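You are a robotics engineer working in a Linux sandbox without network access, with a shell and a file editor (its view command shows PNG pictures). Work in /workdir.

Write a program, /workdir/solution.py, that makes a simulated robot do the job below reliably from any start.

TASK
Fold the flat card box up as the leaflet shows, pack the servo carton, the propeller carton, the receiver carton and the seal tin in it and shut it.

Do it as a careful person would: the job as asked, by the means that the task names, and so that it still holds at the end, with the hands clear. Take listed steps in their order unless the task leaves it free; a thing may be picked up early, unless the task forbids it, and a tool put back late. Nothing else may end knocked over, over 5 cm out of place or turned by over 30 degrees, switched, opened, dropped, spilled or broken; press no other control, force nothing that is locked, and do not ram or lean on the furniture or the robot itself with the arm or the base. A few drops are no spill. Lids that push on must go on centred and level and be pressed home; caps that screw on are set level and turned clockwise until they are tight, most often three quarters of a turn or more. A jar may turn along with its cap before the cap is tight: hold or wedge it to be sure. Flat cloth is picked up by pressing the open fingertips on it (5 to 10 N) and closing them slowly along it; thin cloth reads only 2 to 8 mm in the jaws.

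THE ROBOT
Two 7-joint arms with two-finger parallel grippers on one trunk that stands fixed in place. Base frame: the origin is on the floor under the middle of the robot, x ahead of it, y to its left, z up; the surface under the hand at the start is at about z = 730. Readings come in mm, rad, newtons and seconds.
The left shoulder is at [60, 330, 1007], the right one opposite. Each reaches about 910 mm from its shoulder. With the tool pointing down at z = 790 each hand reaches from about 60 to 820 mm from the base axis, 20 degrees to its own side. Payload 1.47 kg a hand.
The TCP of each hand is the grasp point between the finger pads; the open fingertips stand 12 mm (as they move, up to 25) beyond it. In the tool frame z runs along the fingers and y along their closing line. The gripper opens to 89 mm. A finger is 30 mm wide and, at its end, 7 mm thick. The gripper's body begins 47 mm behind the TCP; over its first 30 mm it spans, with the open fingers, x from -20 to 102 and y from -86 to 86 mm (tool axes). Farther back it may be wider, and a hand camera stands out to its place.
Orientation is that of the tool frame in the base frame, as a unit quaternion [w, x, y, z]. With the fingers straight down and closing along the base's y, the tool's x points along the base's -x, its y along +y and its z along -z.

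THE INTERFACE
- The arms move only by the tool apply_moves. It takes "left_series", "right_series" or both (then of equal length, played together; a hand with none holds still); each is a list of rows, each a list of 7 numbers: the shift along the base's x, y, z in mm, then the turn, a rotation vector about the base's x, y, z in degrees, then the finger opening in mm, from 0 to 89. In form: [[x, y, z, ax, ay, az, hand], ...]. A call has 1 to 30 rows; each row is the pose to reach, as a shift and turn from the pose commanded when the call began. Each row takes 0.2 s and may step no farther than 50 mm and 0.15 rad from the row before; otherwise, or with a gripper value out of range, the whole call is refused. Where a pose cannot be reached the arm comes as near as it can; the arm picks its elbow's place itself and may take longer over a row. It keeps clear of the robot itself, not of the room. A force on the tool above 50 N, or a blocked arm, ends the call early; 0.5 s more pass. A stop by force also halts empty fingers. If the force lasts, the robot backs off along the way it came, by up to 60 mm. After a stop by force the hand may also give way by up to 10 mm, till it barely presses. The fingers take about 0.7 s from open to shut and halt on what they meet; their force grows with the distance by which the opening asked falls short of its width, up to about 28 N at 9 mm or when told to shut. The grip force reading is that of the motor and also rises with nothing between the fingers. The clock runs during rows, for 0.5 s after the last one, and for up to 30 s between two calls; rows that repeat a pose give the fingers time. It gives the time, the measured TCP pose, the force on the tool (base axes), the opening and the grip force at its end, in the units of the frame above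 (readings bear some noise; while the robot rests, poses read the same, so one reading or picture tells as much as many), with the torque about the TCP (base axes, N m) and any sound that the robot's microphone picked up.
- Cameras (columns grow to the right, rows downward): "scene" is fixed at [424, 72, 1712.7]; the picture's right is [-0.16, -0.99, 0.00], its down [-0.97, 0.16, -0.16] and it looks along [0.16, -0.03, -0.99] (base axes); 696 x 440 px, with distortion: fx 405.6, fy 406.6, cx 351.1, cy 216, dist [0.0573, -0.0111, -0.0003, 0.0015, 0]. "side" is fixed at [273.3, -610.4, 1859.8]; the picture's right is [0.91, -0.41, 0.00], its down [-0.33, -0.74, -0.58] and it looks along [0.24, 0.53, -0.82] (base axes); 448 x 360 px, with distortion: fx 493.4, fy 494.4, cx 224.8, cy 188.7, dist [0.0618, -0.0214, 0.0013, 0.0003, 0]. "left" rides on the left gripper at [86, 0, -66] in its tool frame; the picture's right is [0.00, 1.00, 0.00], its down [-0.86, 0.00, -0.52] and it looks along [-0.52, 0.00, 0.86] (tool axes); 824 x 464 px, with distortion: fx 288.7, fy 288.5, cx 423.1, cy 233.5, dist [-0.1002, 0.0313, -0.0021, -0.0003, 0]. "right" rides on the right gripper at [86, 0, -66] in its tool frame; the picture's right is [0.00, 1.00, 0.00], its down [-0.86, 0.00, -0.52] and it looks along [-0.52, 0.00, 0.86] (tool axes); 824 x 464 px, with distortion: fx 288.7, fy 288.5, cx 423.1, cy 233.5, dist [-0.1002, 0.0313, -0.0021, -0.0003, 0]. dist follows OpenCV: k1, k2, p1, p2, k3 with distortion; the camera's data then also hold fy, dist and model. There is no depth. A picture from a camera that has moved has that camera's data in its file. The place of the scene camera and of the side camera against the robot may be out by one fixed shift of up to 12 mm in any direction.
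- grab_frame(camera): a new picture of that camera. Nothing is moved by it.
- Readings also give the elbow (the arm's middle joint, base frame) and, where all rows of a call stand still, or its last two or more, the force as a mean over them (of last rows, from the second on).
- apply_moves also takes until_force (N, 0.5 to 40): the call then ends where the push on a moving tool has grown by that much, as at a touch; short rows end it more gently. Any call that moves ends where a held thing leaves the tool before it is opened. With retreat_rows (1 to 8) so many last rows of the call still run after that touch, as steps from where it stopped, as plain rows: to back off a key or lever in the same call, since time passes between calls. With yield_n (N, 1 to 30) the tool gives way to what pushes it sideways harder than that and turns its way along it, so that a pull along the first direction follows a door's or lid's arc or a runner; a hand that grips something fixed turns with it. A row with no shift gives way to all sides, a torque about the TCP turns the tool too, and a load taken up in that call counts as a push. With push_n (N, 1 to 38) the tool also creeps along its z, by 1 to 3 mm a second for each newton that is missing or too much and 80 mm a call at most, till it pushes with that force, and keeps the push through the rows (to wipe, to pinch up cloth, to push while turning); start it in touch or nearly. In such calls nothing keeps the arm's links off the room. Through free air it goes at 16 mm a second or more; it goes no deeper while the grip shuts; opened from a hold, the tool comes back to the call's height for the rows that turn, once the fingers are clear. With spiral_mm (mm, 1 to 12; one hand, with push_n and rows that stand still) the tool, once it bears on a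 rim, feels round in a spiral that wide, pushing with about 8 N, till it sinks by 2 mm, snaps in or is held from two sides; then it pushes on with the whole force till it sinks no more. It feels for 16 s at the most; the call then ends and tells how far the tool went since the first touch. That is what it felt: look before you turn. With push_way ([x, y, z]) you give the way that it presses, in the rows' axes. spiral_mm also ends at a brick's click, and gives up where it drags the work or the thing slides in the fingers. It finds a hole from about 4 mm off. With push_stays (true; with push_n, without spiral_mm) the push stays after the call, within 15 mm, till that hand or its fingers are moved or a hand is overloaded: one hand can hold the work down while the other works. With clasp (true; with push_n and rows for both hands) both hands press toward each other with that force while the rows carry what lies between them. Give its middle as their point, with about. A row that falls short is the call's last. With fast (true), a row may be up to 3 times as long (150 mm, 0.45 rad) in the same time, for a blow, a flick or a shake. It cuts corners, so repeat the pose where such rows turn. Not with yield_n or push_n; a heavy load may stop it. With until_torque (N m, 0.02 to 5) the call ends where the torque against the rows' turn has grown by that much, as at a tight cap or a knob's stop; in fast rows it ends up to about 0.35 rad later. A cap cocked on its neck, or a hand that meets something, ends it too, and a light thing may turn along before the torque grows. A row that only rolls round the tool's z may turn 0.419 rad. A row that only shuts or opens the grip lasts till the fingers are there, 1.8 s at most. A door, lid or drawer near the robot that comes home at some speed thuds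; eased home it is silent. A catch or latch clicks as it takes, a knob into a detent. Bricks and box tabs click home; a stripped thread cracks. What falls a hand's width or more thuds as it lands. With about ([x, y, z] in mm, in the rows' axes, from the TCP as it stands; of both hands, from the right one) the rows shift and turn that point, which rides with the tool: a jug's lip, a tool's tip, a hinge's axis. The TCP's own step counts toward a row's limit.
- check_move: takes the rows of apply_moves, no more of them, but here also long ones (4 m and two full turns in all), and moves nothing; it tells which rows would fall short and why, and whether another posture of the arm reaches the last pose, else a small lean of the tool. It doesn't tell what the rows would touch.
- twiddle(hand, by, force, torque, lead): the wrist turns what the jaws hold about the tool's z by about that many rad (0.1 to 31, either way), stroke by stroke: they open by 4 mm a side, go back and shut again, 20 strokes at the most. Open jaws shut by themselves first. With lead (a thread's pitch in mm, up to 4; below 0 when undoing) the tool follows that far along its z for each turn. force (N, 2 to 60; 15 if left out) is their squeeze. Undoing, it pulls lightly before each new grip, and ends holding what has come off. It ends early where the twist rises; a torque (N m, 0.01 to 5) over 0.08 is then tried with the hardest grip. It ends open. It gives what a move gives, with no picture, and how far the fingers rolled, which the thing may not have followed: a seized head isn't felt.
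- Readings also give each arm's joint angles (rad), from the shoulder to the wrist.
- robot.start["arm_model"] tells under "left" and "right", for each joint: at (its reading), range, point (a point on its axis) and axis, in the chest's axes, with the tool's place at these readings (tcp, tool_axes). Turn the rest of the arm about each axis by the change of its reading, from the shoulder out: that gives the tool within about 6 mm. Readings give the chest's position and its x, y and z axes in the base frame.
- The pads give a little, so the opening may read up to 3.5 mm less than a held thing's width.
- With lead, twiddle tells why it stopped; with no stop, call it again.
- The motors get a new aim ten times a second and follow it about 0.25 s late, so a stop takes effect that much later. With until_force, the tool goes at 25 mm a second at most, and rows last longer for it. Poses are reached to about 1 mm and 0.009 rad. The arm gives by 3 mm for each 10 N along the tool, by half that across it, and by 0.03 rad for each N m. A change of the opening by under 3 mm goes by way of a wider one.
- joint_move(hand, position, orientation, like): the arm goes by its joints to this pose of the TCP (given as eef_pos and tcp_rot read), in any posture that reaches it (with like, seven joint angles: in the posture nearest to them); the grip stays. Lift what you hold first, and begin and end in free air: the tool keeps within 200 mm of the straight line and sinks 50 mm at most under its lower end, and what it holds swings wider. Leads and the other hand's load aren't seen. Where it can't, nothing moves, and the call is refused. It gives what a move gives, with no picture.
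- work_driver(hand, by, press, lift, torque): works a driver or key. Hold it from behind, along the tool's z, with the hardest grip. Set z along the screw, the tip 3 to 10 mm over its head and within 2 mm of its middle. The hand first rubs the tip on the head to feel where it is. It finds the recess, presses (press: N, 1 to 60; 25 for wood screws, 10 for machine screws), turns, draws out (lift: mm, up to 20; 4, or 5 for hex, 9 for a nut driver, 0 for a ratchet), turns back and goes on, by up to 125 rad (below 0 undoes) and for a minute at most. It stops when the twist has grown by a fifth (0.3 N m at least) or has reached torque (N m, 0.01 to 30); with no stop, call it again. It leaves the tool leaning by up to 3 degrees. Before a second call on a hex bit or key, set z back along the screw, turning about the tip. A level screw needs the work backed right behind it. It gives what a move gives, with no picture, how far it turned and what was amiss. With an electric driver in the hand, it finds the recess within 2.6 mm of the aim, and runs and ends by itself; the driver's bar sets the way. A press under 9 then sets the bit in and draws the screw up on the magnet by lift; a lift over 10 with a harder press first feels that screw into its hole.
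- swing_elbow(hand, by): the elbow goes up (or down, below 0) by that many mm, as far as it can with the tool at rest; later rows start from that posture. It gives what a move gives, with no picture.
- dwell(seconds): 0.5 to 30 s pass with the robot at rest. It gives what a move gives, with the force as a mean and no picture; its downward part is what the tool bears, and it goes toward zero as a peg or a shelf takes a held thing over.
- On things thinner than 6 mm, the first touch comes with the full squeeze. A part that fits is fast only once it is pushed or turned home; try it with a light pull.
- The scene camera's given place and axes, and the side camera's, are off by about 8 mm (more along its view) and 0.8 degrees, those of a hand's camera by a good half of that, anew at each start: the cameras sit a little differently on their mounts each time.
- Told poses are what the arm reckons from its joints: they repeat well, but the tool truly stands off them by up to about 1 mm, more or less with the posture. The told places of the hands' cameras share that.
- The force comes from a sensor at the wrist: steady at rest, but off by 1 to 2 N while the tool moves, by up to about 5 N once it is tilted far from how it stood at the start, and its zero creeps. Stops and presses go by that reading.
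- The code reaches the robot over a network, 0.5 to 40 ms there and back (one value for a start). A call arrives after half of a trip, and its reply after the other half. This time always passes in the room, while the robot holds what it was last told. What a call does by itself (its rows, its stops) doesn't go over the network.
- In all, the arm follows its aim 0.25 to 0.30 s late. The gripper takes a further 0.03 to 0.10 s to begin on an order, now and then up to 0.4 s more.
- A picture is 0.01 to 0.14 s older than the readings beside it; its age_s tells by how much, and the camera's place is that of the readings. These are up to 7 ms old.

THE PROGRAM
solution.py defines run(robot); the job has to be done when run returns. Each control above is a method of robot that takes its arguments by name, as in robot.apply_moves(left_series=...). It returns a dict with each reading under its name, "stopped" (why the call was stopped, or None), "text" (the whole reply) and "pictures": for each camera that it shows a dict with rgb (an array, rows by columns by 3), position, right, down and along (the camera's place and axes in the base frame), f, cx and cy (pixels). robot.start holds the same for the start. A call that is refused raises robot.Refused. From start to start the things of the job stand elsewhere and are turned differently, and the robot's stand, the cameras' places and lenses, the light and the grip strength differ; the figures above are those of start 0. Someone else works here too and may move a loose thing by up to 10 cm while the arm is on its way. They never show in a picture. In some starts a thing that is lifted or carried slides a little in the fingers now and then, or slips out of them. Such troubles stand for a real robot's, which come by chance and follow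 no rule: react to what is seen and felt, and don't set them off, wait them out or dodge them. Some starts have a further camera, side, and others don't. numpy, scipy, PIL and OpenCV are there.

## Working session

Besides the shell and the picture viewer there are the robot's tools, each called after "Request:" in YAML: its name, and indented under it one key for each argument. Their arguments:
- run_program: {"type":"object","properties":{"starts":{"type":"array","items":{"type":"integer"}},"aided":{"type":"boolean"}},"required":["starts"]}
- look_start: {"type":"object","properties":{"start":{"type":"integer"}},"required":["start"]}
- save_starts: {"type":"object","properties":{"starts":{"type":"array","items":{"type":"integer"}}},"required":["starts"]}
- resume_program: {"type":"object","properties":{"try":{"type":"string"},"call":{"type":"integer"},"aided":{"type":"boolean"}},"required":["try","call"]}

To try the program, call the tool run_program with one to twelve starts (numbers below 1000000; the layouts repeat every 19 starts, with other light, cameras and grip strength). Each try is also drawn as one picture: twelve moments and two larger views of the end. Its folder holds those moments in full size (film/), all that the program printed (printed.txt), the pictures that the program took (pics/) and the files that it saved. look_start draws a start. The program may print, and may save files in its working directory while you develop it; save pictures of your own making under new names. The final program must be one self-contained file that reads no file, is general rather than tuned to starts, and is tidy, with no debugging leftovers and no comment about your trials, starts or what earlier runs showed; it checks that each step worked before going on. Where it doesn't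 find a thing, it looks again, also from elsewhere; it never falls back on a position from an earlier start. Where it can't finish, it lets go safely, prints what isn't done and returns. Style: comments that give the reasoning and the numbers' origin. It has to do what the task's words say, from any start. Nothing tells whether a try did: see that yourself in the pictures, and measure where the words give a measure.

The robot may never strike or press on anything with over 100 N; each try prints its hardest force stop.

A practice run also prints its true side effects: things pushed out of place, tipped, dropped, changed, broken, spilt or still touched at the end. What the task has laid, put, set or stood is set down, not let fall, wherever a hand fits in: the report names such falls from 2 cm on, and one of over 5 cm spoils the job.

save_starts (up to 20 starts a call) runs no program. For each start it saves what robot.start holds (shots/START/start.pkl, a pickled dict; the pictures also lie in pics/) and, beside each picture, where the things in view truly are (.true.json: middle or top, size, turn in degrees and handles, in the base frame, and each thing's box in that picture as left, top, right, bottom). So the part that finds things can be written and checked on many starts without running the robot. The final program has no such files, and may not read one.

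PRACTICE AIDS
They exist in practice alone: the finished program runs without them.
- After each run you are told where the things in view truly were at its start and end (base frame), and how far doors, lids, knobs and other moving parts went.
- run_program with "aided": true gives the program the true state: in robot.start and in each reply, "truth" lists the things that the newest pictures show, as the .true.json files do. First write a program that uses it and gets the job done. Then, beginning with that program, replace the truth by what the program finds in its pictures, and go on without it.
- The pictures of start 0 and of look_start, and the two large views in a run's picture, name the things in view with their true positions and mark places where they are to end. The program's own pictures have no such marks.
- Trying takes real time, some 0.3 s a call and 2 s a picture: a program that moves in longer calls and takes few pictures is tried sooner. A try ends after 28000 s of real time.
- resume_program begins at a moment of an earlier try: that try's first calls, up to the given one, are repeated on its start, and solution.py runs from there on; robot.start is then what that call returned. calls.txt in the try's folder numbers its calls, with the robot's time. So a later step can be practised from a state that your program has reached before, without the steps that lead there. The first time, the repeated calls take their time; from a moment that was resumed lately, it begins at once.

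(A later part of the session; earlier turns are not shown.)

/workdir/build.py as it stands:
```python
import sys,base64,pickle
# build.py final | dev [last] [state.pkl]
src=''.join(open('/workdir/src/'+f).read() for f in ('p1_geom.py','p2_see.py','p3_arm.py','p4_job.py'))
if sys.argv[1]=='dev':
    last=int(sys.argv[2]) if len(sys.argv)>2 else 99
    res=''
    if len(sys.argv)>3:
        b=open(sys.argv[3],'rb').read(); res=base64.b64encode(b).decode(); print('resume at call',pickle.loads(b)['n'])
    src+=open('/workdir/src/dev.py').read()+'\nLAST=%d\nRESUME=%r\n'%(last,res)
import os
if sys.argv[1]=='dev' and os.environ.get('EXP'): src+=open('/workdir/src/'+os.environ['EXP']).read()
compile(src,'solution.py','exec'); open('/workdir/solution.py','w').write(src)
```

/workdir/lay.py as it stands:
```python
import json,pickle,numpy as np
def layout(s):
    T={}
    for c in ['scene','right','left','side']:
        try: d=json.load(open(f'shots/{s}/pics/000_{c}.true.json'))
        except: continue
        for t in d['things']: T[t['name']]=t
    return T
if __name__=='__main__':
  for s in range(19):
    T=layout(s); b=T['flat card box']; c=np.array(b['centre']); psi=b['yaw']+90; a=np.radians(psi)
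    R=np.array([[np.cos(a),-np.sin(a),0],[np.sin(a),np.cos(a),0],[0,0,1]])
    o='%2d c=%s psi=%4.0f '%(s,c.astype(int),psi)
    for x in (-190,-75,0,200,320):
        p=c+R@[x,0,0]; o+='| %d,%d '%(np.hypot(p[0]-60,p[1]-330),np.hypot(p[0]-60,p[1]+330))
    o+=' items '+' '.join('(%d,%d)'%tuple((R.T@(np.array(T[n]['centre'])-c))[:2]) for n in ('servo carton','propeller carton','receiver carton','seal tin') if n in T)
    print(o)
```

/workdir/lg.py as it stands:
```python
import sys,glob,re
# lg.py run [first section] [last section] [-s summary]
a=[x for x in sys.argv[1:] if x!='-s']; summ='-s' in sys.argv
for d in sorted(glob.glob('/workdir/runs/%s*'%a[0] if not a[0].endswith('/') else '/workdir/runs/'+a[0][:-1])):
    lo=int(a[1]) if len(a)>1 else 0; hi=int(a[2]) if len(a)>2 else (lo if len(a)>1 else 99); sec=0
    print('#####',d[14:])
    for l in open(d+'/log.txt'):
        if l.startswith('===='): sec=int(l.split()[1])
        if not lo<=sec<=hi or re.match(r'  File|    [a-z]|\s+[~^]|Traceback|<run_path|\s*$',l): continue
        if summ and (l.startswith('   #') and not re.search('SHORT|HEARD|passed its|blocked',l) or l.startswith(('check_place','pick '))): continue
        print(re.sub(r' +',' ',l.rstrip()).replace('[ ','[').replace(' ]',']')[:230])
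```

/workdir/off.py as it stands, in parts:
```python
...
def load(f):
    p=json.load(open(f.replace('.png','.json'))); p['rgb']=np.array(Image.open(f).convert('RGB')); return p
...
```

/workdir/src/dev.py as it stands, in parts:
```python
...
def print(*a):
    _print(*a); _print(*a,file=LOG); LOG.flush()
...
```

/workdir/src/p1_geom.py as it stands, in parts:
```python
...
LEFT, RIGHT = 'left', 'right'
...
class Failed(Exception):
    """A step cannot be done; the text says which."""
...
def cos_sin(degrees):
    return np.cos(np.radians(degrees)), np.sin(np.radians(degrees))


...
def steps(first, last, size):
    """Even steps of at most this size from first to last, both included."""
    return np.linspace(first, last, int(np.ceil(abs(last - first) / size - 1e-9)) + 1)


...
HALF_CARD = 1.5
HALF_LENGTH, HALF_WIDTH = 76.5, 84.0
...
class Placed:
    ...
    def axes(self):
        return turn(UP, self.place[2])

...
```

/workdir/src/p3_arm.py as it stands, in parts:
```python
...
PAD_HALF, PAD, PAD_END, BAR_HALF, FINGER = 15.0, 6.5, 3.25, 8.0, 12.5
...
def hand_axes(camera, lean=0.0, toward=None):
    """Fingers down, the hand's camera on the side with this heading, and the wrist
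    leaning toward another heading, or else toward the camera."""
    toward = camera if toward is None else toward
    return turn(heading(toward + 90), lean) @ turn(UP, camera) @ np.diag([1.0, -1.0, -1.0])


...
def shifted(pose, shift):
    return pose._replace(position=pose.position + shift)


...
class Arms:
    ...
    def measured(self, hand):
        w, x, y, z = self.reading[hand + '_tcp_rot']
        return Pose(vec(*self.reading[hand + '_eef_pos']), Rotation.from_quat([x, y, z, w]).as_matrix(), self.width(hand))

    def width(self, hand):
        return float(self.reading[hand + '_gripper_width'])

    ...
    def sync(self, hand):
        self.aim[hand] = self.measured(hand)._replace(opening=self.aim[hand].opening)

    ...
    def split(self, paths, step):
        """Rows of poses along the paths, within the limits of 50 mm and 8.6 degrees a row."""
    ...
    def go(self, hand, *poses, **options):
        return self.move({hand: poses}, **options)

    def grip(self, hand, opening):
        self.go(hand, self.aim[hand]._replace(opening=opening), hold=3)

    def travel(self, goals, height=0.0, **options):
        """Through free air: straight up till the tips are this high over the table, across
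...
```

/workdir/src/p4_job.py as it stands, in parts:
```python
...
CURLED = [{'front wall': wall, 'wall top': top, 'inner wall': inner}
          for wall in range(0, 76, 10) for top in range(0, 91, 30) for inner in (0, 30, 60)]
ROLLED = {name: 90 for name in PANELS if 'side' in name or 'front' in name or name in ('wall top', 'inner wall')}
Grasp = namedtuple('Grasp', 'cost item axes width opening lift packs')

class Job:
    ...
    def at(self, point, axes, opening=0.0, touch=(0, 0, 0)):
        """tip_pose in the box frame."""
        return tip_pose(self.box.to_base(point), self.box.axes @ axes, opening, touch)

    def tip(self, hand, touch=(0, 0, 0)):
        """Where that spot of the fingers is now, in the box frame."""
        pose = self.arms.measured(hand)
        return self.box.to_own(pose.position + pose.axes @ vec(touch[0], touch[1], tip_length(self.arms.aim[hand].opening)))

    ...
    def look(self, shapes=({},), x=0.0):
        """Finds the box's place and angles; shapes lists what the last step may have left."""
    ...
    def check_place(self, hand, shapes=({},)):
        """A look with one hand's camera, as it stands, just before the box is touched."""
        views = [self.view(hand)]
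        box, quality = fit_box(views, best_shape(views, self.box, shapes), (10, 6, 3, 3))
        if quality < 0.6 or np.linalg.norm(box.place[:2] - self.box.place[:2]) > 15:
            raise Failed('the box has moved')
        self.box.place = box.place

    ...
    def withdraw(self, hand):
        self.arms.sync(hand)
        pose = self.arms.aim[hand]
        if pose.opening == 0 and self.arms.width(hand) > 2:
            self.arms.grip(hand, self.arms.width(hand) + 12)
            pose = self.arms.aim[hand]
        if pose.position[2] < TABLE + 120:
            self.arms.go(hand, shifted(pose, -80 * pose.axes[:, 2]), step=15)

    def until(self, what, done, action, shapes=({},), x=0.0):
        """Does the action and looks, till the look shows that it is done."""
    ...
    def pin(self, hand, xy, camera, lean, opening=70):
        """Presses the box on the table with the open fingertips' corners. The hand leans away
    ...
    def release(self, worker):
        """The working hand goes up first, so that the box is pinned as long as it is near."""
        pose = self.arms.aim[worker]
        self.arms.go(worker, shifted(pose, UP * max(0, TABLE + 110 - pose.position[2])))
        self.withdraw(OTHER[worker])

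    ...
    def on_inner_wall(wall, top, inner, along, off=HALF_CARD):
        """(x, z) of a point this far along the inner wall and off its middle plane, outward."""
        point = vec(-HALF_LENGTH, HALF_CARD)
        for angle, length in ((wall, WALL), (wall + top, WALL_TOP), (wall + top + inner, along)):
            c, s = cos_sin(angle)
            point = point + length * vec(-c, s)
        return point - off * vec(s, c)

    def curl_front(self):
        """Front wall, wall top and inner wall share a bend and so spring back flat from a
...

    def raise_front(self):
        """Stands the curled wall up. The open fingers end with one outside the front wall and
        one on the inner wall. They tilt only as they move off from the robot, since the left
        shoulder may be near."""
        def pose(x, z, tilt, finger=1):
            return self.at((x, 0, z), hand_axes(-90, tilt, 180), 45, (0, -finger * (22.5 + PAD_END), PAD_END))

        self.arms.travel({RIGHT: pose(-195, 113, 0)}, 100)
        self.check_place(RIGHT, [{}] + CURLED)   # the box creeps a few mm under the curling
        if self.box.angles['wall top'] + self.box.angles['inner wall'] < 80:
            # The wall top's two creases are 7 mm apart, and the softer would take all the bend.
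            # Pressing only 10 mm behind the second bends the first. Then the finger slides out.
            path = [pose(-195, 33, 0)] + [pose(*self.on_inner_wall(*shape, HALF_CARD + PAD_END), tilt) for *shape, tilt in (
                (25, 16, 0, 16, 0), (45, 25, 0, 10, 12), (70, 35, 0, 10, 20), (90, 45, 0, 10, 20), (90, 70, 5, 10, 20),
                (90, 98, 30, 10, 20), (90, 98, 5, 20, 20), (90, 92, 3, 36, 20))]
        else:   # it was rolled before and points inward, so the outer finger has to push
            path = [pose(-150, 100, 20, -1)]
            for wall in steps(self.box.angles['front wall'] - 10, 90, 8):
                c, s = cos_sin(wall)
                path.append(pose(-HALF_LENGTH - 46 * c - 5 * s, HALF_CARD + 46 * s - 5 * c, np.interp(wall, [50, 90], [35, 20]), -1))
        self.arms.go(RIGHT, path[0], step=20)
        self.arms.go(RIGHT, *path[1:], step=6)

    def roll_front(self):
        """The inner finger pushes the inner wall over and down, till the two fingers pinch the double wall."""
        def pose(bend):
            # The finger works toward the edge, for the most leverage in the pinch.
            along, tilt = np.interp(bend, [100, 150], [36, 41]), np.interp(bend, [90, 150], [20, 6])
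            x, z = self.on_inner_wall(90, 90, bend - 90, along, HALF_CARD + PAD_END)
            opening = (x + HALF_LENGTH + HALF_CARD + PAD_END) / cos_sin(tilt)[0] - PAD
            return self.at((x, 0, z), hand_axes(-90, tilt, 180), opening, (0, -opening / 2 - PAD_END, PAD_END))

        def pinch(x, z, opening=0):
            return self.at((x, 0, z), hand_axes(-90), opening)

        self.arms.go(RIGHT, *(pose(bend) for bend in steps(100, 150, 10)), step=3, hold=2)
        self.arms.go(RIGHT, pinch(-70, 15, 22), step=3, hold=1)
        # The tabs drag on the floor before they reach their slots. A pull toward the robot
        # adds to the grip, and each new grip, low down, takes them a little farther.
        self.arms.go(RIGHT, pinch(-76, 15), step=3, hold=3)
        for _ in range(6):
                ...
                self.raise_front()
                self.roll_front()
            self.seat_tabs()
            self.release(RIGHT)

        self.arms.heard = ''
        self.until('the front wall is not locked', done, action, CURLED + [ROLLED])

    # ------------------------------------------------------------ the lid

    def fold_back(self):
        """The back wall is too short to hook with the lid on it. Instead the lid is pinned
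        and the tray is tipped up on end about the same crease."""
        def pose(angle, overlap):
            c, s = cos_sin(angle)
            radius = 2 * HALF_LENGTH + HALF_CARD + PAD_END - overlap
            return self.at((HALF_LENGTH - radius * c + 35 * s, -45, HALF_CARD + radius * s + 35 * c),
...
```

View /workdir/runs/043_start25/film.png

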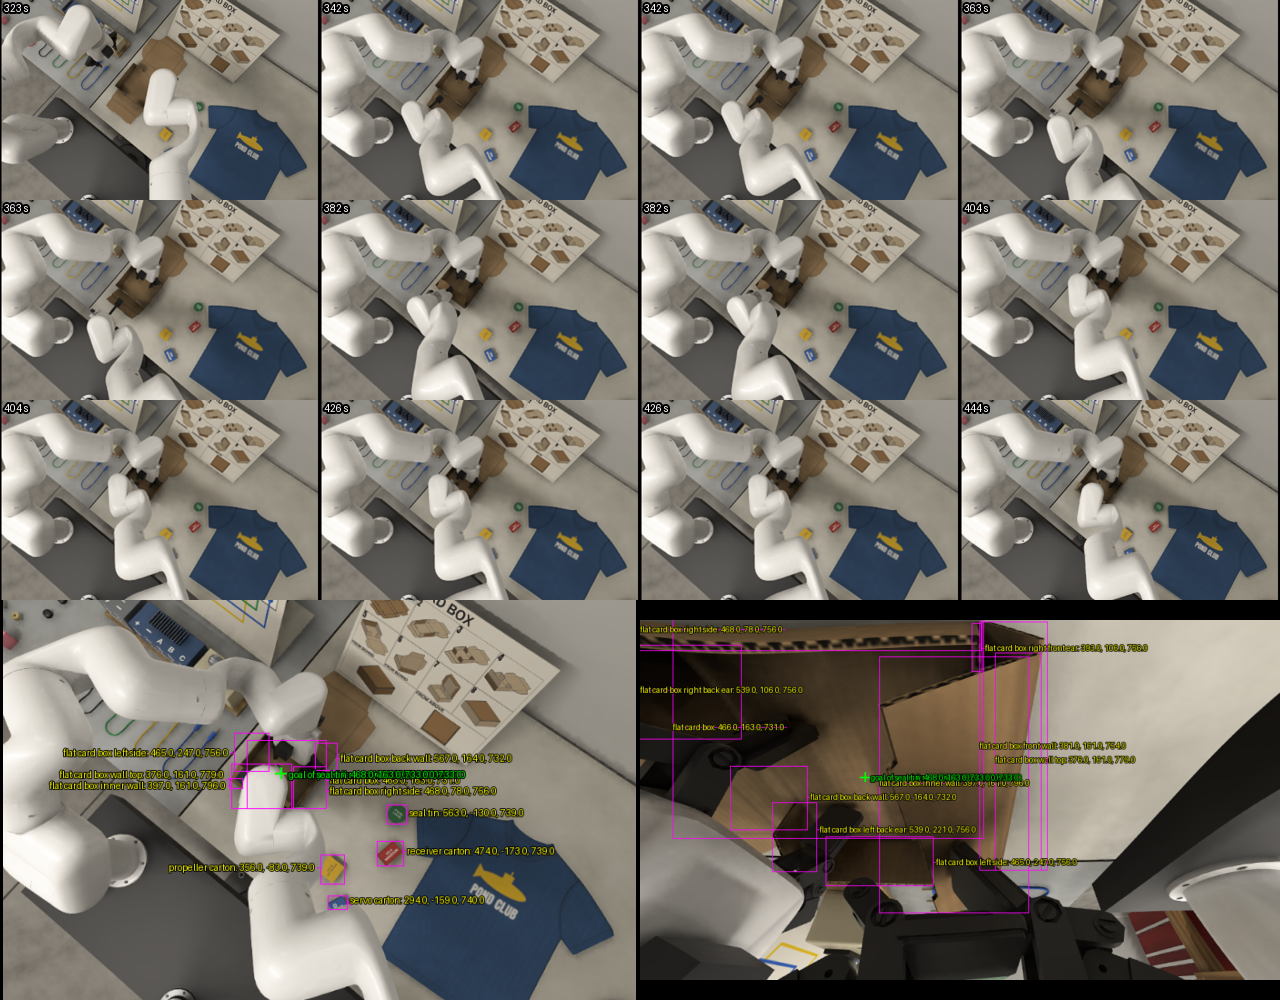

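```bash
cd /workdir; ls runs/043_start25/film runs/043_start25/pics | tail -30; sed -n 4,16p runs/043_start25/log.txt | cut -c1-220
```

```text
runs/043_start25/film:
00_323s.png
01_342s.png
02_342s.png
03_363s.png
04_363s.png
05_382s.png
06_382s.png
07_404s.png
08_404s.png
09_426s.png
10_426s.png
11_444s.png

runs/043_start25/pics:
193_right.json
193_right.png
check_place #138 q0.85 [463.6 161.8   0.4] err [-2.4 -2.2 -0.6]
   #139 373s raise_front:1126 R[-220.7    0.6   29.9] w45 F[ 0.3 -0.3 -0.2]
   #140 375s raise_front:1127 R[-166.6    0.8   32.6] w45 F[-4.1 -3.1  5.8]  || FW=28 WT=39 IW=12
   #141 376s raise_front:1127 R[-145.    -0.2   41.4] w45 F[-1.6 -0.3  0.4]  || FW=51 WT=24 IW=4
   #142 379s raise_front:1127 R[-116.1    0.1   52.7] w45 F[-2.1  0.9 -0.2]  || FW=74 WT=23 IW=3
   #143 380s raise_front:1127 R[-91.3   0.3  53.4] w45 F[-2.7  0.8  0.2]  || FW=91 LFE=94 RFE=94 WT=25
   #144 381s raise_front:1127 R[-83.5   0.6  51.2] w46 F[-2.6 -0.8  5.2]  || FW=92 LFE=100 RFE=99 WT=31 IW=5
   #145 382s raise_front:1127 R[-80.    3.   41.4] w47 F[-1.9  0.8  7.8]  || FW=93 LFE=106 RFE=105 WT=38 IW=7
   #146 383s raise_front:1127 R[-74.    2.6  39.7] w47 F[-3.7  2.6  2.1]  || LFE=107 RFE=106 WT=29 IW=5
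   #147 384s raise_front:1127 R[-58.9   1.4  39.7] w48 F[-4.9  0.6  1.7]  || LS=79 FW=95 LFE=120 RFE=120 WT=34 IW=6
   #148 386s roll_front:1141 R[-57.3   1.5  39.3] w46 F[-4.1 -0.2  2.7]  || LS=78 RFE=122 WT=35 IW=7
   #149 387s roll_front:1141 R[-57.1   1.8  35.6] w46 F[-4.3 -1.8  5.6]  || RS=78 LFE=118
   #150 389s roll_front:1141 R[-57.2   2.4  32.8] w45 F[-4.6 -1.9  9.4]  || LS=77 LFE=119 RFE=123 WT=37 IW=9
```

```bash
cd /workdir; python3 - <<'E'
p='src/p4_job.py'; s=open(p).read()
a=s.index("    def raise_front(self):"); b=s.index("    # ------------------------------------------------------------ the lid")
s=s[:a]+'''    def raise_front(self):
        """Stands the curled wall up. The open fingers end with one outside the front wall and
        one on the inner wall. They tilt only as they move off from the robot, since the left
        shoulder may be near."""
        def pose(x, z, tilt, finger=1):
            return self.at((x, PINCH_Y, z), hand_axes(-90, tilt, 180), 45, (0, -finger * (22.5 + PAD_END), PAD_END))

        self.arms.travel({RIGHT: pose(-195, 113, 0)}, 100)
        self.check_place(RIGHT, [{}] + CURLED)   # the box creeps a few mm under the curling
        if self.box.angles['wall top'] + self.box.angles['inner wall'] < 55:   # the inner wall sticks up, and is pushed along
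            path = [pose(-195, 33, 0)] + [pose(*self.on_inner_wall(wall, bend / 2, bend / 2, 36, HALF_CARD + PAD_END), tilt)
                                          for wall, bend, tilt in ((25, 16, 8), (45, 25, 14), (70, 38, 20), (90, 50, 20), (90, 70, 20))]
        else:   # it was rolled before and points inward, so the outer finger has to push
            path = [pose(-150, 100, 20, -1)]
            for wall in steps(self.box.angles['front wall'] - 10, 90, 8):
                c, s = cos_sin(wall)
                path.append(pose(-HALF_LENGTH - 46 * c - 5 * s, HALF_CARD + 46 * s - 5 * c, np.interp(wall, [50, 90], [35, 20]), -1))
        self.arms.go(RIGHT, path[0], step=20)
        self.arms.go(RIGHT, *path[1:], step=6)

    def roll_front(self):
        """The inner finger pushes the inner wall over and down, till the two fingers pinch the double wall."""
        def pose(bend):
            # The finger works toward the edge, for the most leverage in the pinch.
            along, tilt = np.interp(bend, [100, 150], [36, 41]), np.interp(bend, [90, 150], [20, 6])
            x, z = self.on_inner_wall(90, bend / 2, bend / 2, along, HALF_CARD + PAD_END)
            opening = (x + HALF_LENGTH + HALF_CARD + PAD_END) / cos_sin(tilt)[0] - PAD
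            return self.at((x, PINCH_Y, z), hand_axes(-90, tilt, 180), opening, (0, -opening / 2 - PAD_END, PAD_END))

        def pinch(x, z, opening=0):
            return self.at((x, PINCH_Y, z), hand_axes(-90), opening)

        self.arms.go(RIGHT, *(pose(bend) for bend in steps(90, 150, 10)), step=3, hold=2)
        self.arms.go(RIGHT, pinch(-70, 15, 22), step=3, hold=1)
        # The tabs drag on the floor before they reach their slots. A pull toward the robot
        # adds to the grip, and each new grip, low down, takes them a little farther.
        self.arms.go(RIGHT, pinch(-76, 15), step=3, hold=3)
        for _ in range(6):
            if self.arms.width(RIGHT) < 10.5:   # the double wall is 9.7 mm thick
                return
            self.arms.go(RIGHT, pinch(-72, 9, self.arms.width(RIGHT) + 2), hold=2)
            self.arms.go(RIGHT, pinch(-77, 9), hold=3)
        if self.arms.width(RIGHT) > 12:
            raise Failed('the inner wall does not come up to the front wall')

    def seat_tabs(self):
        """The right hand keeps the tabs over their slots, with a light grip and no pull. The
        left leaves its pin and presses on the wall top, leaning away from the other hand."""
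        def pose(x, y, z):
            return self.at((x, y, z), hand_axes(0, 45, 90), 0, (0, PAD_END, PAD_END))

        self.arms.go(RIGHT, self.arms.measured(RIGHT)._replace(opening=6), hold=1)
        self.withdraw(LEFT)
        x = self.tip(RIGHT)[0]
        self.arms.go(LEFT, pose(50, 75, 100), pose(x, 75, 85), pose(x, 60, 61), step=25, hold=1)
        self.arms.go(LEFT, pose(x, 60, 50), step=2, hold=2)   # the wall is 52 mm high
        for push in (18, 26, 34):
            self.arms.go(LEFT, self.arms.aim[LEFT], hold=5, push_n=push, push_stays=True, push_way=[0, 0, -1])
            if 'click' in self.arms.heard:
                break
        self.arms.grip(RIGHT, 25)

    def fold_front(self):
        def done():
            return self.box.angles['front wall'] > 85 and 'click' in self.arms.heard

        def action(_):
            self.pin(LEFT, (45, 0), 0, 22)   # leaning as far as the back ears allow
            if self.box.angles['front wall'] < 12:
                self.curl_front()
            self.raise_front()
            self.roll_front()
            self.seat_tabs()
            self.release(RIGHT)

        self.arms.heard = ''
        self.until('the front wall is not locked', done, action, CURLED + [ROLLED])

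'''+s[b:]
s=s.replace("Grasp = namedtuple(","PINCH_Y = -25.0       # the right hand pinches the front wall off its middle, which leaves room for the left\nGrasp = namedtuple(")
open(p,'w').write(s)
E
cat > src/exp1.py <<'E'
def exp(self):
    self.box.angles['wall top']=30; self.box.angles['front wall']=20
    self.raise_front(); self.roll_front(); self.seat_tabs(); self.release(RIGHT); self.look(CURLED+[ROLLED])
STEPS=list(STEPS); STEPS[4]=(exp,'exp')
E
EXP=exp1.py python3 build.py dev 5 runs/039_start25/state4.pkl
```

```text
resume at call 135
```

Request:
resume_program:
  try: "042_start25"
  call: 155
  aided: true

```text
start 25: the program ran to its end; ended at 399 s after 16 calls; force stops 1, the hardest at 54 N; side effects: spares box front is still touched; spares box inner is still touched; picture: runs/044_start25/film.png
truly, at the start (base frame, mm): flat card box middle [447.0, 163.0, 731.0], turned -96.0 degrees; servo carton middle [294.0, -159.0, 740.0], turned 65.0 degrees; flat card box inside top [449.0, 163.0, 733.0], turned -96.0 degrees; propeller carton middle [355.0, -16.0, 739.0], turned -174.0 degrees; receiver carton middle [474.0, -173.0, 739.0], turned 169.0 degrees; seal tin middle [563.0, -130.0, 739.0], turned 88.0 degrees; flat card box front wall middle [347.0, 175.0, 731.0], turned to -0.0 degrees (shut 90.0, open 0.0); flat card box left side middle [459.0, 271.0, 731.0], turned to 0.0 degrees (shut 90.0, open 0.0); flat card box right side middle [435.0, 56.0, 731.0], turned to 0.0 degrees (shut 90.0, open 0.0); flat card box wall top middle [320.0, 178.0, 731.0], turned to -0.0 degrees (shut 90.0, open 0.0); flat card box back wall middle [547.0, 152.0, 731.0], turned to -0.0 degrees (shut 90.0, open 0.0);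 flat card box right back ear middle [534.0, 45.0, 731.0], turned to 0.0 degrees (shut 90.0, open 0.0); flat card box left front ear middle [357.0, 282.0, 731.0], turned to -0.0 degrees (shut 90.0, open 0.0); flat card box inner wall middle [293.0, 181.0, 731.0], turned to -0.0 degrees (shut 90.0, open 0.0); flat card box right front ear middle [333.0, 68.0, 731.0], turned to -0.0 degrees (shut 90.0, open 0.0); flat card box left back ear middle [559.0, 259.0, 731.0], turned to 0.0 degrees (shut 90.0, open 0.0)
truly, at the end (base frame, mm): flat card box middle [466.0, 160.0, 810.0], turned -90.0 degrees; servo carton middle [294.0, -159.0, 740.0], turned 65.0 degrees; flat card box inside top [467.0, 160.0, 812.0], turned -90.0 degrees; propeller carton middle [356.0, -83.0, 739.0], turned -180.0 degrees; receiver carton middle [474.0, -173.0, 739.0], turned 169.0 degrees; seal tin middle [563.0, -130.0, 739.0], turned 88.0 degrees; flat card box right front ear middle [393.0, 105.0, 836.0], turned to 89.6 degrees (shut 90.0, open 0.0); flat card box inner wall middle [396.0, 160.0, 836.0], turned to 98.2 degrees (shut 90.0, open 0.0); flat card box front wall middle [389.0, 160.0, 836.0], turned to 89.6 degrees (shut 90.0, open 0.0); flat card box wall top middle [393.0, 160.0, 860.0], turned to 82.3 degrees (shut 90.0, open 0.0); flat card box left front ear middle [393.0, 216.0, 836.0], turned to 89.6 degrees (shut 90.0, open 0.0); flat card box right side middle [466.0, 76.0, 835.0], turned to 88.9 degrees (shut 90.0, open 0.0); flat card box left side middle [466.0, 245.0, 835.0], turned to 88.9 degrees (shut 90.0, open 0.0); blue test plug middle [437.0, 367.0, 736.0], turned 90.0 degrees; flat card box right back ear middle [538.0, 103.0, 834.0], turned to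 91.9 degrees (shut 90.0, open 0.0); blue test lead middle [342.0, 391.0, 733.0]
truly, parts that move: flat card box front wall turns from 90 (shut) to 0 (open) degrees: -0 at the start, -0 to 92.2 on the way, 89.6 at the end; flat card box left side turns from 90 (shut) to 0 (open) degrees: 0 at the start, 0 to 88.9 on the way, 88.9 at the end; flat card box right side turns from 90 (shut) to 0 (open) degrees: 0 at the start, 0 to 88.9 on the way, 88.9 at the end; flat card box wall top turns from 90 (shut) to 0 (open) degrees: -0 at the start, -0 to 82.3 on the way, 82.3 at the end; flat card box back wall turns from 90 (shut) to 0 (open) degrees: -0 at the start, -0 to 0.3 on the way, 0.1 at the end; flat card box right back ear turns from 90 (shut) to 0 (open) degrees: 0 at the start, 0 to 91.9 on the way, 91.9 at the end; flat card box left front ear turns from 90 (shut) to 0 (open) degrees: -0 at the start, -0 to 101.4 on the way, 89.6 at the end; flat card box inner wall turns from 90 (shut) to 0 (open) degrees: -0 at the start, -0 to 121 on the way, 98.2 at the end
Stopped in exp : stopped in row 4 (left hand): the force on the tool passed its limit at 54 N (the readings are from after the stop); the commanded pose is now the measured one
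end calls 151 t=399 real 50 (466,160,0) t1 LS=89 RS=89 FW=90 LBE=88 LFE=90 RFE=90 RBE=92 WT=82 IW=98
```

```bash
cd /workdir; python3 lg.py 044_start25/ | sed -E 's/^ #[0-9]+ [0-9]+s //; s/(LS|RS|LFE|RFE)=[0-9]+ ?//g' | head -50
```

```text
##### 044_start25
dwell || (466,164,1) t0 FW=32 LBE=88 RBE=92 WT=17 IW=1
==== 4 exp call 136 t=369 real 1
raise_front:1114 R[-220.4 -24.6 109.6] w45 F[0. -0.1 0.1]
check_place #138 q0.81 [463.7 161.3 0.3] err [-2.3 -2.7 -0.7]
raise_front:1124 R[-220.7 -25.6 29.6] w45 F[0.2 -0. 0.1]
raise_front:1125 R[-104.4 -24.9 77.2] w45 F[-1.7 1. 0.7] || FW=77 WT=25 IW=5
raise_front:1125 R[-63.1 -25.2 62.2] w46 F[-2.1 -0.9 3.6] || FW=92 WT=43 IW=12
roll_front:1139 R[-61.5 -27.3 12.9] w30 F[-0.7 -0.7 7.8] || FW=88 WT=52 IW=97 STOP stopped in row 19 (right hand): the held thing left the tool; the commanded pose is now the measured one
roll_front:1139 R[-62. -27.3 12.6] w30 F[2.6 -1.4 1.4] || IW=99
roll_front:1140 R[-68.1 -27.4 13.6] w22 F[5. -1. -0.9] || FW=89 WT=51 IW=112
roll_front:1143 R[-71.8 -27.2 12.4] w9 F[9.4 1.4 0.2] || FW=91 WT=58 IW=121
seat_tabs:1158 R[-71.8 -27.2 12.3] w9 F[3.1 1.1 1.1] || FW=90 WT=59 IW=120
withdraw:883 L[54.2 3. 69.1] w73 F[-0.7 0.1 -0.1] || (464,164,0) WT=60
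seat_tabs:1161 L[-76.7 68. 52.9] w0 F[-6.4 10.2 30.5] || (466,160,0) WT=81 IW=99 HEARD click, click
seat_tabs:1162 L[-76.6 69. 53.7] w0 F[-1.7 2.4 5.8] || WT=82 IW=98 STOP stopped in row 4 (left hand): the force on the tool passed its limit at 54 N (the readings are from after the
Stopped in exp : stopped in row 4 (left hand): the force on the tool passed its limit at 54 N (the readings are from after the stop); the commanded pose is now the measured one
withdraw:883 L[-75.8 125.2 108.1] w0 F[0.3 0.9 -0.4] || (466,161,0)
withdraw:883 R[-71.8 -29.8 90.3] w10 F[0.4 -0.1 -0.6] || (466,160,0) t1
end calls 151 t=399 real 50 (466,160,0) t1 FW=90 LBE=88 RBE=92 WT=82 IW=98
```

```bash
cd /workdir; python3 - <<'E'
p='src/p4_job.py'; s=open(p).read()
s=s.replace('''        self.arms.go(LEFT, pose(50, 75, 100), pose(x, 75, 85), pose(x, 60, 61), step=25, hold=1)
        self.arms.go(LEFT, pose(x, 60, 50), step=2, hold=2)   # the wall is 52 mm high
''','''        self.arms.go(LEFT, pose(50, 75, 100), pose(x, 65, 85), step=25, hold=1)
        self.arms.sync(LEFT)
        self.arms.go(LEFT, pose(x, 60, 57), step=8, hold=1)   # just over the wall, which is 52 mm high
''')
s=s.replace('''        if pose.opening == 0 and self.arms.width(hand) > 2:
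''','''        if pose.opening < min(self.arms.width(hand) - 2, 10):
''')
s=s.replace('''            self.arms.go(hand, shifted(pose, -80 * pose.axes[:, 2]), step=15)
''','''            self.arms.go(hand, shifted(pose, -80 * pose.axes[:, 2]), step=15, hold=1)
            self.arms.sync(hand)   # a push that stayed has moved the commanded pose
''')
open(p,'w').write(s)
E
EXP=exp1.py python3 build.py dev 5 runs/039_start25/state4.pkl
```

```text
resume at call 135
```

Request:
resume_program:
  try: "042_start25"
  call: 155
  aided: true

```text
start 25: the program ran to its end; ended at 411 s after 24 calls; force stops 0; side effects: none; picture: runs/045_start25/film.png
truly, at the start (base frame, mm): flat card box middle [447.0, 163.0, 731.0], turned -96.0 degrees; servo carton middle [294.0, -159.0, 740.0], turned 65.0 degrees; flat card box inside top [449.0, 163.0, 733.0], turned -96.0 degrees; propeller carton middle [355.0, -16.0, 739.0], turned -174.0 degrees; receiver carton middle [474.0, -173.0, 739.0], turned 169.0 degrees; seal tin middle [563.0, -130.0, 739.0], turned 88.0 degrees; flat card box front wall middle [347.0, 175.0, 731.0], turned to -0.0 degrees (shut 90.0, open 0.0); flat card box left side middle [459.0, 271.0, 731.0], turned to 0.0 degrees (shut 90.0, open 0.0); flat card box right side middle [435.0, 56.0, 731.0], turned to 0.0 degrees (shut 90.0, open 0.0); flat card box wall top middle [320.0, 178.0, 731.0], turned to -0.0 degrees (shut 90.0, open 0.0); flat card box back wall middle [547.0, 152.0, 731.0], turned to -0.0 degrees (shut 90.0, open 0.0); flat card box right back ear middle [534.0, 45.0, 731.0], turned to 0.0 degrees (shut 90.0, open 0.0); flat card box left front ear middle [357.0, 282.0, 731.0], turned to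 -0.0 degrees (shut 90.0, open 0.0); flat card box inner wall middle [293.0, 181.0, 731.0], turned to -0.0 degrees (shut 90.0, open 0.0); flat card box right front ear middle [333.0, 68.0, 731.0], turned to -0.0 degrees (shut 90.0, open 0.0); flat card box left back ear middle [559.0, 259.0, 731.0], turned to 0.0 degrees (shut 90.0, open 0.0)
truly, at the end (base frame, mm): flat card box middle [463.0, 166.0, 731.0], turned -91.0 degrees; servo carton middle [294.0, -159.0, 740.0], turned 65.0 degrees; flat card box inside top [465.0, 166.0, 733.0], turned -91.0 degrees; propeller carton middle [356.0, -83.0, 739.0], turned -180.0 degrees; receiver carton middle [474.0, -173.0, 739.0], turned 169.0 degrees; seal tin middle [563.0, -130.0, 739.0], turned 88.0 degrees; flat card box left side middle [464.0, 250.0, 756.0], turned to 89.0 degrees (shut 90.0, open 0.0); flat card box right side middle [462.0, 82.0, 756.0], turned to 89.0 degrees (shut 90.0, open 0.0); blue test plug middle [437.0, 367.0, 736.0], turned 90.0 degrees; flat card box left front ear middle [390.0, 222.0, 756.0], turned to 89.6 degrees (shut 90.0, open 0.0); flat card box left back ear middle [538.0, 223.0, 756.0], turned to 88.3 degrees (shut 90.0, open 0.0); flat card box right back ear middle [535.0, 108.0, 756.0], turned to 91.8 degrees (shut 90.0, open 0.0); flat card box wall top middle [390.0, 167.0, 780.0], turned to 83.9 degrees (shut 90.0, open 0.0); blue test plug middle [437.0, 413.0, 736.0], turned 90.0 degrees; flat card box inner wall middle [393.0, 167.0, 757.0], turned to 95.2 degrees (shut 90.0, open 0.0); flat card box front wall middle [386.0, 167.0, 756.0], turned to 89.4 degrees (shut 90.0, open 0.0)
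truly, parts that move: flat card box front wall turns from 90 (shut) to 0 (open) degrees: -0 at the start, -0 to 92.1 on the way, 89.4 at the end; flat card box left side turns from 90 (shut) to 0 (open) degrees: 0 at the start, 0 to 89 on the way, 89 at the end; flat card box right side turns from 90 (shut) to 0 (open) degrees: 0 at the start, 0 to 89 on the way, 89 at the end; flat card box wall top turns from 90 (shut) to 0 (open) degrees: -0 at the start, -0 to 83.9 on the way, 83.9 at the end; flat card box back wall turns from 90 (shut) to 0 (open) degrees: -0 at the start, -0 to 0.3 on the way, -0 at the end; flat card box right back ear turns from 90 (shut) to 0 (open) degrees: 0 at the start, 0 to 91.9 on the way, 91.8 at the end; flat card box left front ear turns from 90 (shut) to 0 (open) degrees: -0 at the start, -0 to 100.6 on the way, 89.6 at the end; flat card box inner wall turns from 90 (shut) to 0 (open) degrees: -0 at the start, -0 to 120.8 on the way, 95.2 at the end
ALL DONE
end calls 159 t=410 real 64 (463,166,-1) t0 LS=89 RS=89 FW=89 LBE=88 LFE=90 RFE=90 RBE=92 WT=84 IW=95
```

```bash
cd /workdir; python3 lg.py 045_start25/ | sed -E 's/^ #[0-9]+ [0-9]+s //; s/(LS|RS|LFE|RFE)=[0-9]+ ?//g' | tail -n +11
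```

```text
roll_front:1141 R[-65. -24.9 16.7] w25 F[2.5 0.8 1.5] || FW=88 WT=55 IW=100 STOP stopped in row 3 (right hand): the held thing left the tool; the commanded pose is now the measured one
roll_front:1141 R[-69.1 -25.4 14.3] w22 F[4.3 1.5 0.5] || FW=89 IW=109
roll_front:1144 R[-71.9 -25.7 13.1] w9 F[10.2 3.5 -0.] || FW=90 WT=58 IW=121
seat_tabs:1159 R[-72. -25.8 13.1] w9 F[3. 0.4 3.3] || WT=59 IW=120
withdraw:883 L[54.5 2.6 69.9] w74 F[-0.6 0.1 -0.1] || (465,164,0) WT=60 IW=119
seat_tabs:1162 L[-73.1 64.9 80.2] w0 F[0.1 1.1 0.]
seat_tabs:1164 L[-73.2 60.9 57.2] w0 F[-4.1 3.2 15.9] || (465,163,0) WT=62 IW=118
seat_tabs:1166 L[-72.9 60.8 56.8] w0 F[-4.6 3.3 17.4] || WT=66 IW=114
seat_tabs:1166 L[-72. 60.8 55.2] w0 F[-4.4 1.6 23.4] || (464,163,0) WT=81 IW=100 HEARD click, click
seat_tabs:1169 R[-73.5 -26. 12.] w25 F[0.6 0.3 -0.3] || (465,163,0) FW=91 WT=84 IW=95
release:917 R[-73.4 -26.2 83.5] w25 F[0.5 -0.2 0.]
withdraw:883 L[-73.3 116.4 103.8] w0 F[0.1 0.7 -0.5] || (463,166,-1) FW=89
look:661 L[-73.9 116.1 207.2] w0 F[0.5 0.7 -0.1] R[-73.1 -25.9 198.8] w25 F[0.4 -0.3 0.1]
look:661 L[-0.1 149.9 199.8] w89 F[0. 0.1 0.] R[-1.4 -149.9 197.9] w88 F[0.2 0. 0.1]
look #159 q1.00 [462.9 165.5 -0.9] err [-0.1 -0.5 0.1] FW=88 WT=90 IW=90 LBE=88 RBE=91
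 truth (463,166,-1) t0 FW=89 LBE=88 RBE=92 WT=84 IW=95
ALL DONE
end calls 159 t=410 real 64 (463,166,-1) t0 FW=89 LBE=88 RBE=92 WT=84 IW=95
```

```bash
cd /workdir; sed -i 's/hand_axes(0, 45, 90), 0, (0, PAD_END, PAD_END))/hand_axes(0, 45, 90), 0, (0, -PAD_END, PAD_END))/; s/pose(x, 60, 57), step=8, hold=1)   # just over the wall, which is 52 mm high/pose(x, 60, 59), step=8, hold=1)   # 4 mm over the wall/' src/p4_job.py
grep -h -E "Trying again|slipped|HEARD thud|thud" runs/03[5-9]*/log.txt | cut -c1-140 | sort | uniq -c | sort -rn | head -20
cat > /tmp/b.py <<'E'
import sys; sys.path.insert(0,'/workdir')
import pickle,glob,numpy as np
from lay import layout
for r in sorted(glob.glob('runs/039*')+glob.glob('runs/036*')):
    s=int(r.split('start')[1]); T=layout(s%19); st=pickle.load(open(r+'/state1.pkl','rb'))
    print(r[5:],'box',np.round(st['box'][0][:2]-T['flat card box']['centre'][:2]),[tuple(int(x) for x in np.round(v[0][:2]-T[n]['centre'][:2])) for n,v in st['items'].items() if n in T])
E
python3 /tmp/b.py; python3 lg.py 039_start20/ 7 7 | cut -c1-200 | head -40
```

```text
      5 Trying again: the box has moved
      5 Trying again: stopped in row 20 (right hand): the arm was blocked (hand on the other arm); the commanded pose is now the measured one
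      4 Trying again: the table was not felt
      4 Trying again: the seal tin does not lie still
      3 Trying again: an arm fell short: row 2 (row 2: the arm would meet the other arm; short by 29.0 mm and 0.0 rad)
      2 Trying again: stopped in row 4 (left hand): the force on the tool passed its limit at 50 N (the readings are from after the stop); the comma
      2 Trying again: stopped in row 20 (right hand): the arm was blocked; the commanded pose is now the measured one
      1 Trying again: stopped in row 4 (right hand): the force on the tool passed its limit at 63 N (the readings are from after the stop); the comm
      1 Trying again: stopped in row 20 (right hand): the force on the tool passed its limit at 50 N (the readings are from after the stop); the com
      1 Trying again: stopped in row 19 (right hand): the force on the tool passed its limit at 52 N (the readings are from after the stop); the com
      1 Trying again: stopped in row 16 (right hand): the force on the tool passed its limit at 52 N (the readings are from after the stop); the com
      1 Trying again: stopped in row 16 (right hand): the force on the tool passed its limit at 50 N (the readings are from after the stop) (hand on
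      1 Trying again: an arm fell short: row 2 (row 2: the arm would meet the other arm; short by 4.0 mm and 0.017 rad)
      1 Trying again: an arm fell short: row 2 (row 2: the arm would meet the other arm; short by 30.0 mm and 0.0 rad)
      1 Trying again: an arm fell short: row 2 (row 2: the arm would meet the other arm; short by 26.0 mm and 0.0 rad)
      1 Trying again: an arm fell short: row 1 (row 1: the arm would meet the other arm; short by 35.0 mm and 0.0 rad)
      1 Trying again: an arm fell short: row 1 (row 1: the arm would meet the other arm; short by 19.0 mm and 0.0 rad)
      1    #175 402s look:660 L[ -1.7 150.1 196.7] w86 F[-0.1 -0.6 -0. ] R[   0.2 -149.5  199.6] w88 F[-0.3  0.  -0.1]  || (486,217,0) t0 LS=88 RS=8
036_start1 box [-0. -0.] [(-1, -1), (-1, -2), (-1, -2), (0, -1)]
036_start11 box [0. 1.] [(-1, 1), (0, 1), (0, 0), (0, 1)]
036_start15 box [-1.  1.] [(-1, 0), (1, 2), (-1, -1), (0, 1)]
036_start17 box [-1.  0.] [(-1, 0), (1, 0), (-1, 0), (-1, 1)]
036_start2 box [ 1. -0.] [(0, 0), (1, 2), (1, 1), (1, 3)]
036_start9 box [-1. -1.] [(1, -1), (0, -1), (1, 0), (1, 2)]
039_start19 box [-1. -0.] [(0, 0), (-1, 0), (0, 1), (-1, 1)]
039_start20 box [-3.  1.] [(-2, 0), (-3, 0), (-2, 1), (-1, 0)]
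039_start21 box [1. 0.] [(0, 1), (1, 2), (1, 2), (1, 2)]
039_start22 box [-0.  0.] [(-1, -2), (-1, -1), (-1, -1), (-2, 0)]
039_start23 box [-2. -0.] [(-1, -1), (-2, 0), (-1, -1), (-1, 1)]
039_start24 box [ 0. -0.] [(0, -2), (0, 0), (0, -1), (1, 0)]
039_start25 box [-1.  0.] [(-2, -2), (0, -1), (0, 0), (0, 0)]
039_start28 box [-0. -0.] [(2, -1), (1, 0), (2, 1), (1, 1)]
039_start30 box [0. 1.] [(0, 0), (0, 0), (0, 0), (1, 0)]
039_start32 box [ 0. -1.] [(-1, -1), (0, -1), (2, 0), (1, 1)]
039_start34 box [-2.  1.] [(-2, -1), (0, 2), (-1, -2), (-1, 1)]
039_start36 box [-1.  1.] [(-1, -1), (1, 0), (-1, 0), (-3, 0)]
##### 039_start20
==== 7 packing call 313 t=757 real 807
 #314 759s pack:1250 L[-0.1 239.9 199.9] w89 F[-0.3 0.4 0.3]
 #315 764s find_items:715 R[126. -217.5 244.9] w87 F[1.1 0.1 0.]
 #316 765s find_items:715 R[137.8 -224.3 248.8] w87 F[1.2 0.3 0.]
 #318 769s find_items:715 R[37.8 -280.8 249.6] w87 F[1. 0. 0.1]
find_items #319 rece [452.8 -104.1 -81.2] e[-2.2 -0.1] prop [676.1 -48.8 -91.9] e[-0.9 0.2] seal [566.7 -74.2 -79.4] e[-1.3 0.8] serv [504.8 -12.6 0.6] e[-0.2 0.4]
 #320 774s pick:795 R[183.9 -264. 54.7] w68 F[1.2 0.1 0.]
 #322 776s pick:811 R[185.4 -264.9 10.6] w68 F[1. 0.1 0.]
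 #323 778s pick:812 R[185.8 -264.3 6.6] w44 F[0.7 -0.5 1.9]
pick #323 rece [452.8 -104.1 -81.2] e[-2.2 -0.1] prop [676.1 -48.8 -91.9] e[-0.9 0.2] seal [567.8 -75.1 -79.4] e[-1.2 -0.1] serv [504.8 -12.6 0.6] e[-0.2 0.4]
 #324 780s carry:819 R[30.8 -174.7 34.3] w44 F[1.1 -0. -0.2]
check_place #325 q0.96 [374.8 185.7 1.3] err [-2.2 1.7 -0.7]
 #326 782s carry:819 R[31.5 -34.9 67.] w44 F[1.2 -0.1 -0.3]
 #327 784s carry:819 R[30.8 -34.6 15.5] w44 F[1.2 -0.1 -0.3]
 #328 786s put:826 R[31.6 -34.7 9.7] w44 F[1.3 -0.2 0.4]
 #329 787s put:827 R[31.5 -34.7 10.8] w52 F[1.2 -0.1 0.1]
 #330 789s put:828 R[31.6 -34.6 80.5] w52 F[1. 0.2 -0.1]
 #331 790s pick:795 R[31. -35.1 99.8] w52 F[1.1 0.1 0.1]
 #332 793s pick:795 R[295.5 -241. 55.] w69 F[1.3 -0. 0.4] || (475,108,-13) t7 BW=28 LID=-3 FL=70 RW=82
 #334 795s pick:811 R[296.3 -242. 11.] w69 F[1.3 -0. 0.] || (474,108,-13) t22 BW=27 RBE=84
 #335 801s pick:812 R[296.4 -242. 8.4] w50 F[1.9 0.2 2.7] || (453,56,-1) t24 LID=-2 RW=90
pick #335 rece [452.8 -104.1 -81.2] e[-1.2 -0.1] prop [676.2 -48.9 -90.4] e[2.2 2.1] seal [406.6 151.4 -103.7] e[-107.4 108.4] serv [504.8 -12.6 0.6] e[2.8 103.4]
 #336 804s carry:819 R[31.9 -175.2 34.2] w50 F[1.6 0.4 -0.4] || (184,109,1) t23 BW=28 LID=-4 RW=82
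check_place #337 q0.05 [374.8 185.7 1.3] err [191.3 77. 0.3]
Trying again: the box has moved
 #338 806s withdraw:879 R[31.8 -175.5 37.1] w62 F[1.1 -0.1 0.] || (184,111,1) t14 LID=-3
 #339 808s withdraw:882 R[31.3 -175.6 116.8] w62 F[1.2 0.1 0.] || t6 BW=30
 #340 809s look:660 L[0.4 238.7 200.] w89 F[-0.1 0. 0.4] R[31.5 -175.1 200.2] w62 F[0.8 0.2 -0.2]
 #341 813s look:660 L[-0. 150.4 199.7] w89 F[-0.1 0.1 0.2] R[-0.3 -149.7 200.4] w89 F[1.2 0. 0.] || BW=31
 #344 817s look:660 L[59.8 149.4 200.2] w89 F[-0.3 0.1 0.2] R[60. -150.4 199.6] w89 F[1.3 0.2 -0.1]
 #347 820s look:660 L[-40. 150.2 200.1] w89 F[-0. 0. 0.2] R[-40.1 -149.9 200.] w89 F[1. -0.1 0.1] || LBE=89
look #349 q0.01 [374.8 185.7 1.3] err [191.3 75. 0.3] FW=88 WT=89 IW=90 BW=39 FL=72 LS=91 LFE=90 LBE=89 LW=93 RS=91 RFE=90 RBE=92 RW=88
 truth (184,111,1) t6 LS=90 RS=90 FW=90 BW=31 LBE=89 LFE=90 RFE=90 RBE=84 WT=82 IW=97 LID=-3 FL=70 LW=93 RW=82
Stopped in packing : the box is not to be seen in any shape that it should have
During handling of the above exception, another exception occurred:
end calls 349 t=820 real 877 (184,111,1) t6 LS=90 RS=90 FW=90 BW=31 LBE=89 LFE=90 RFE=90 RBE=84 WT=82 IW=97 LID=-3 FL=70 LW=93 RW=82
```

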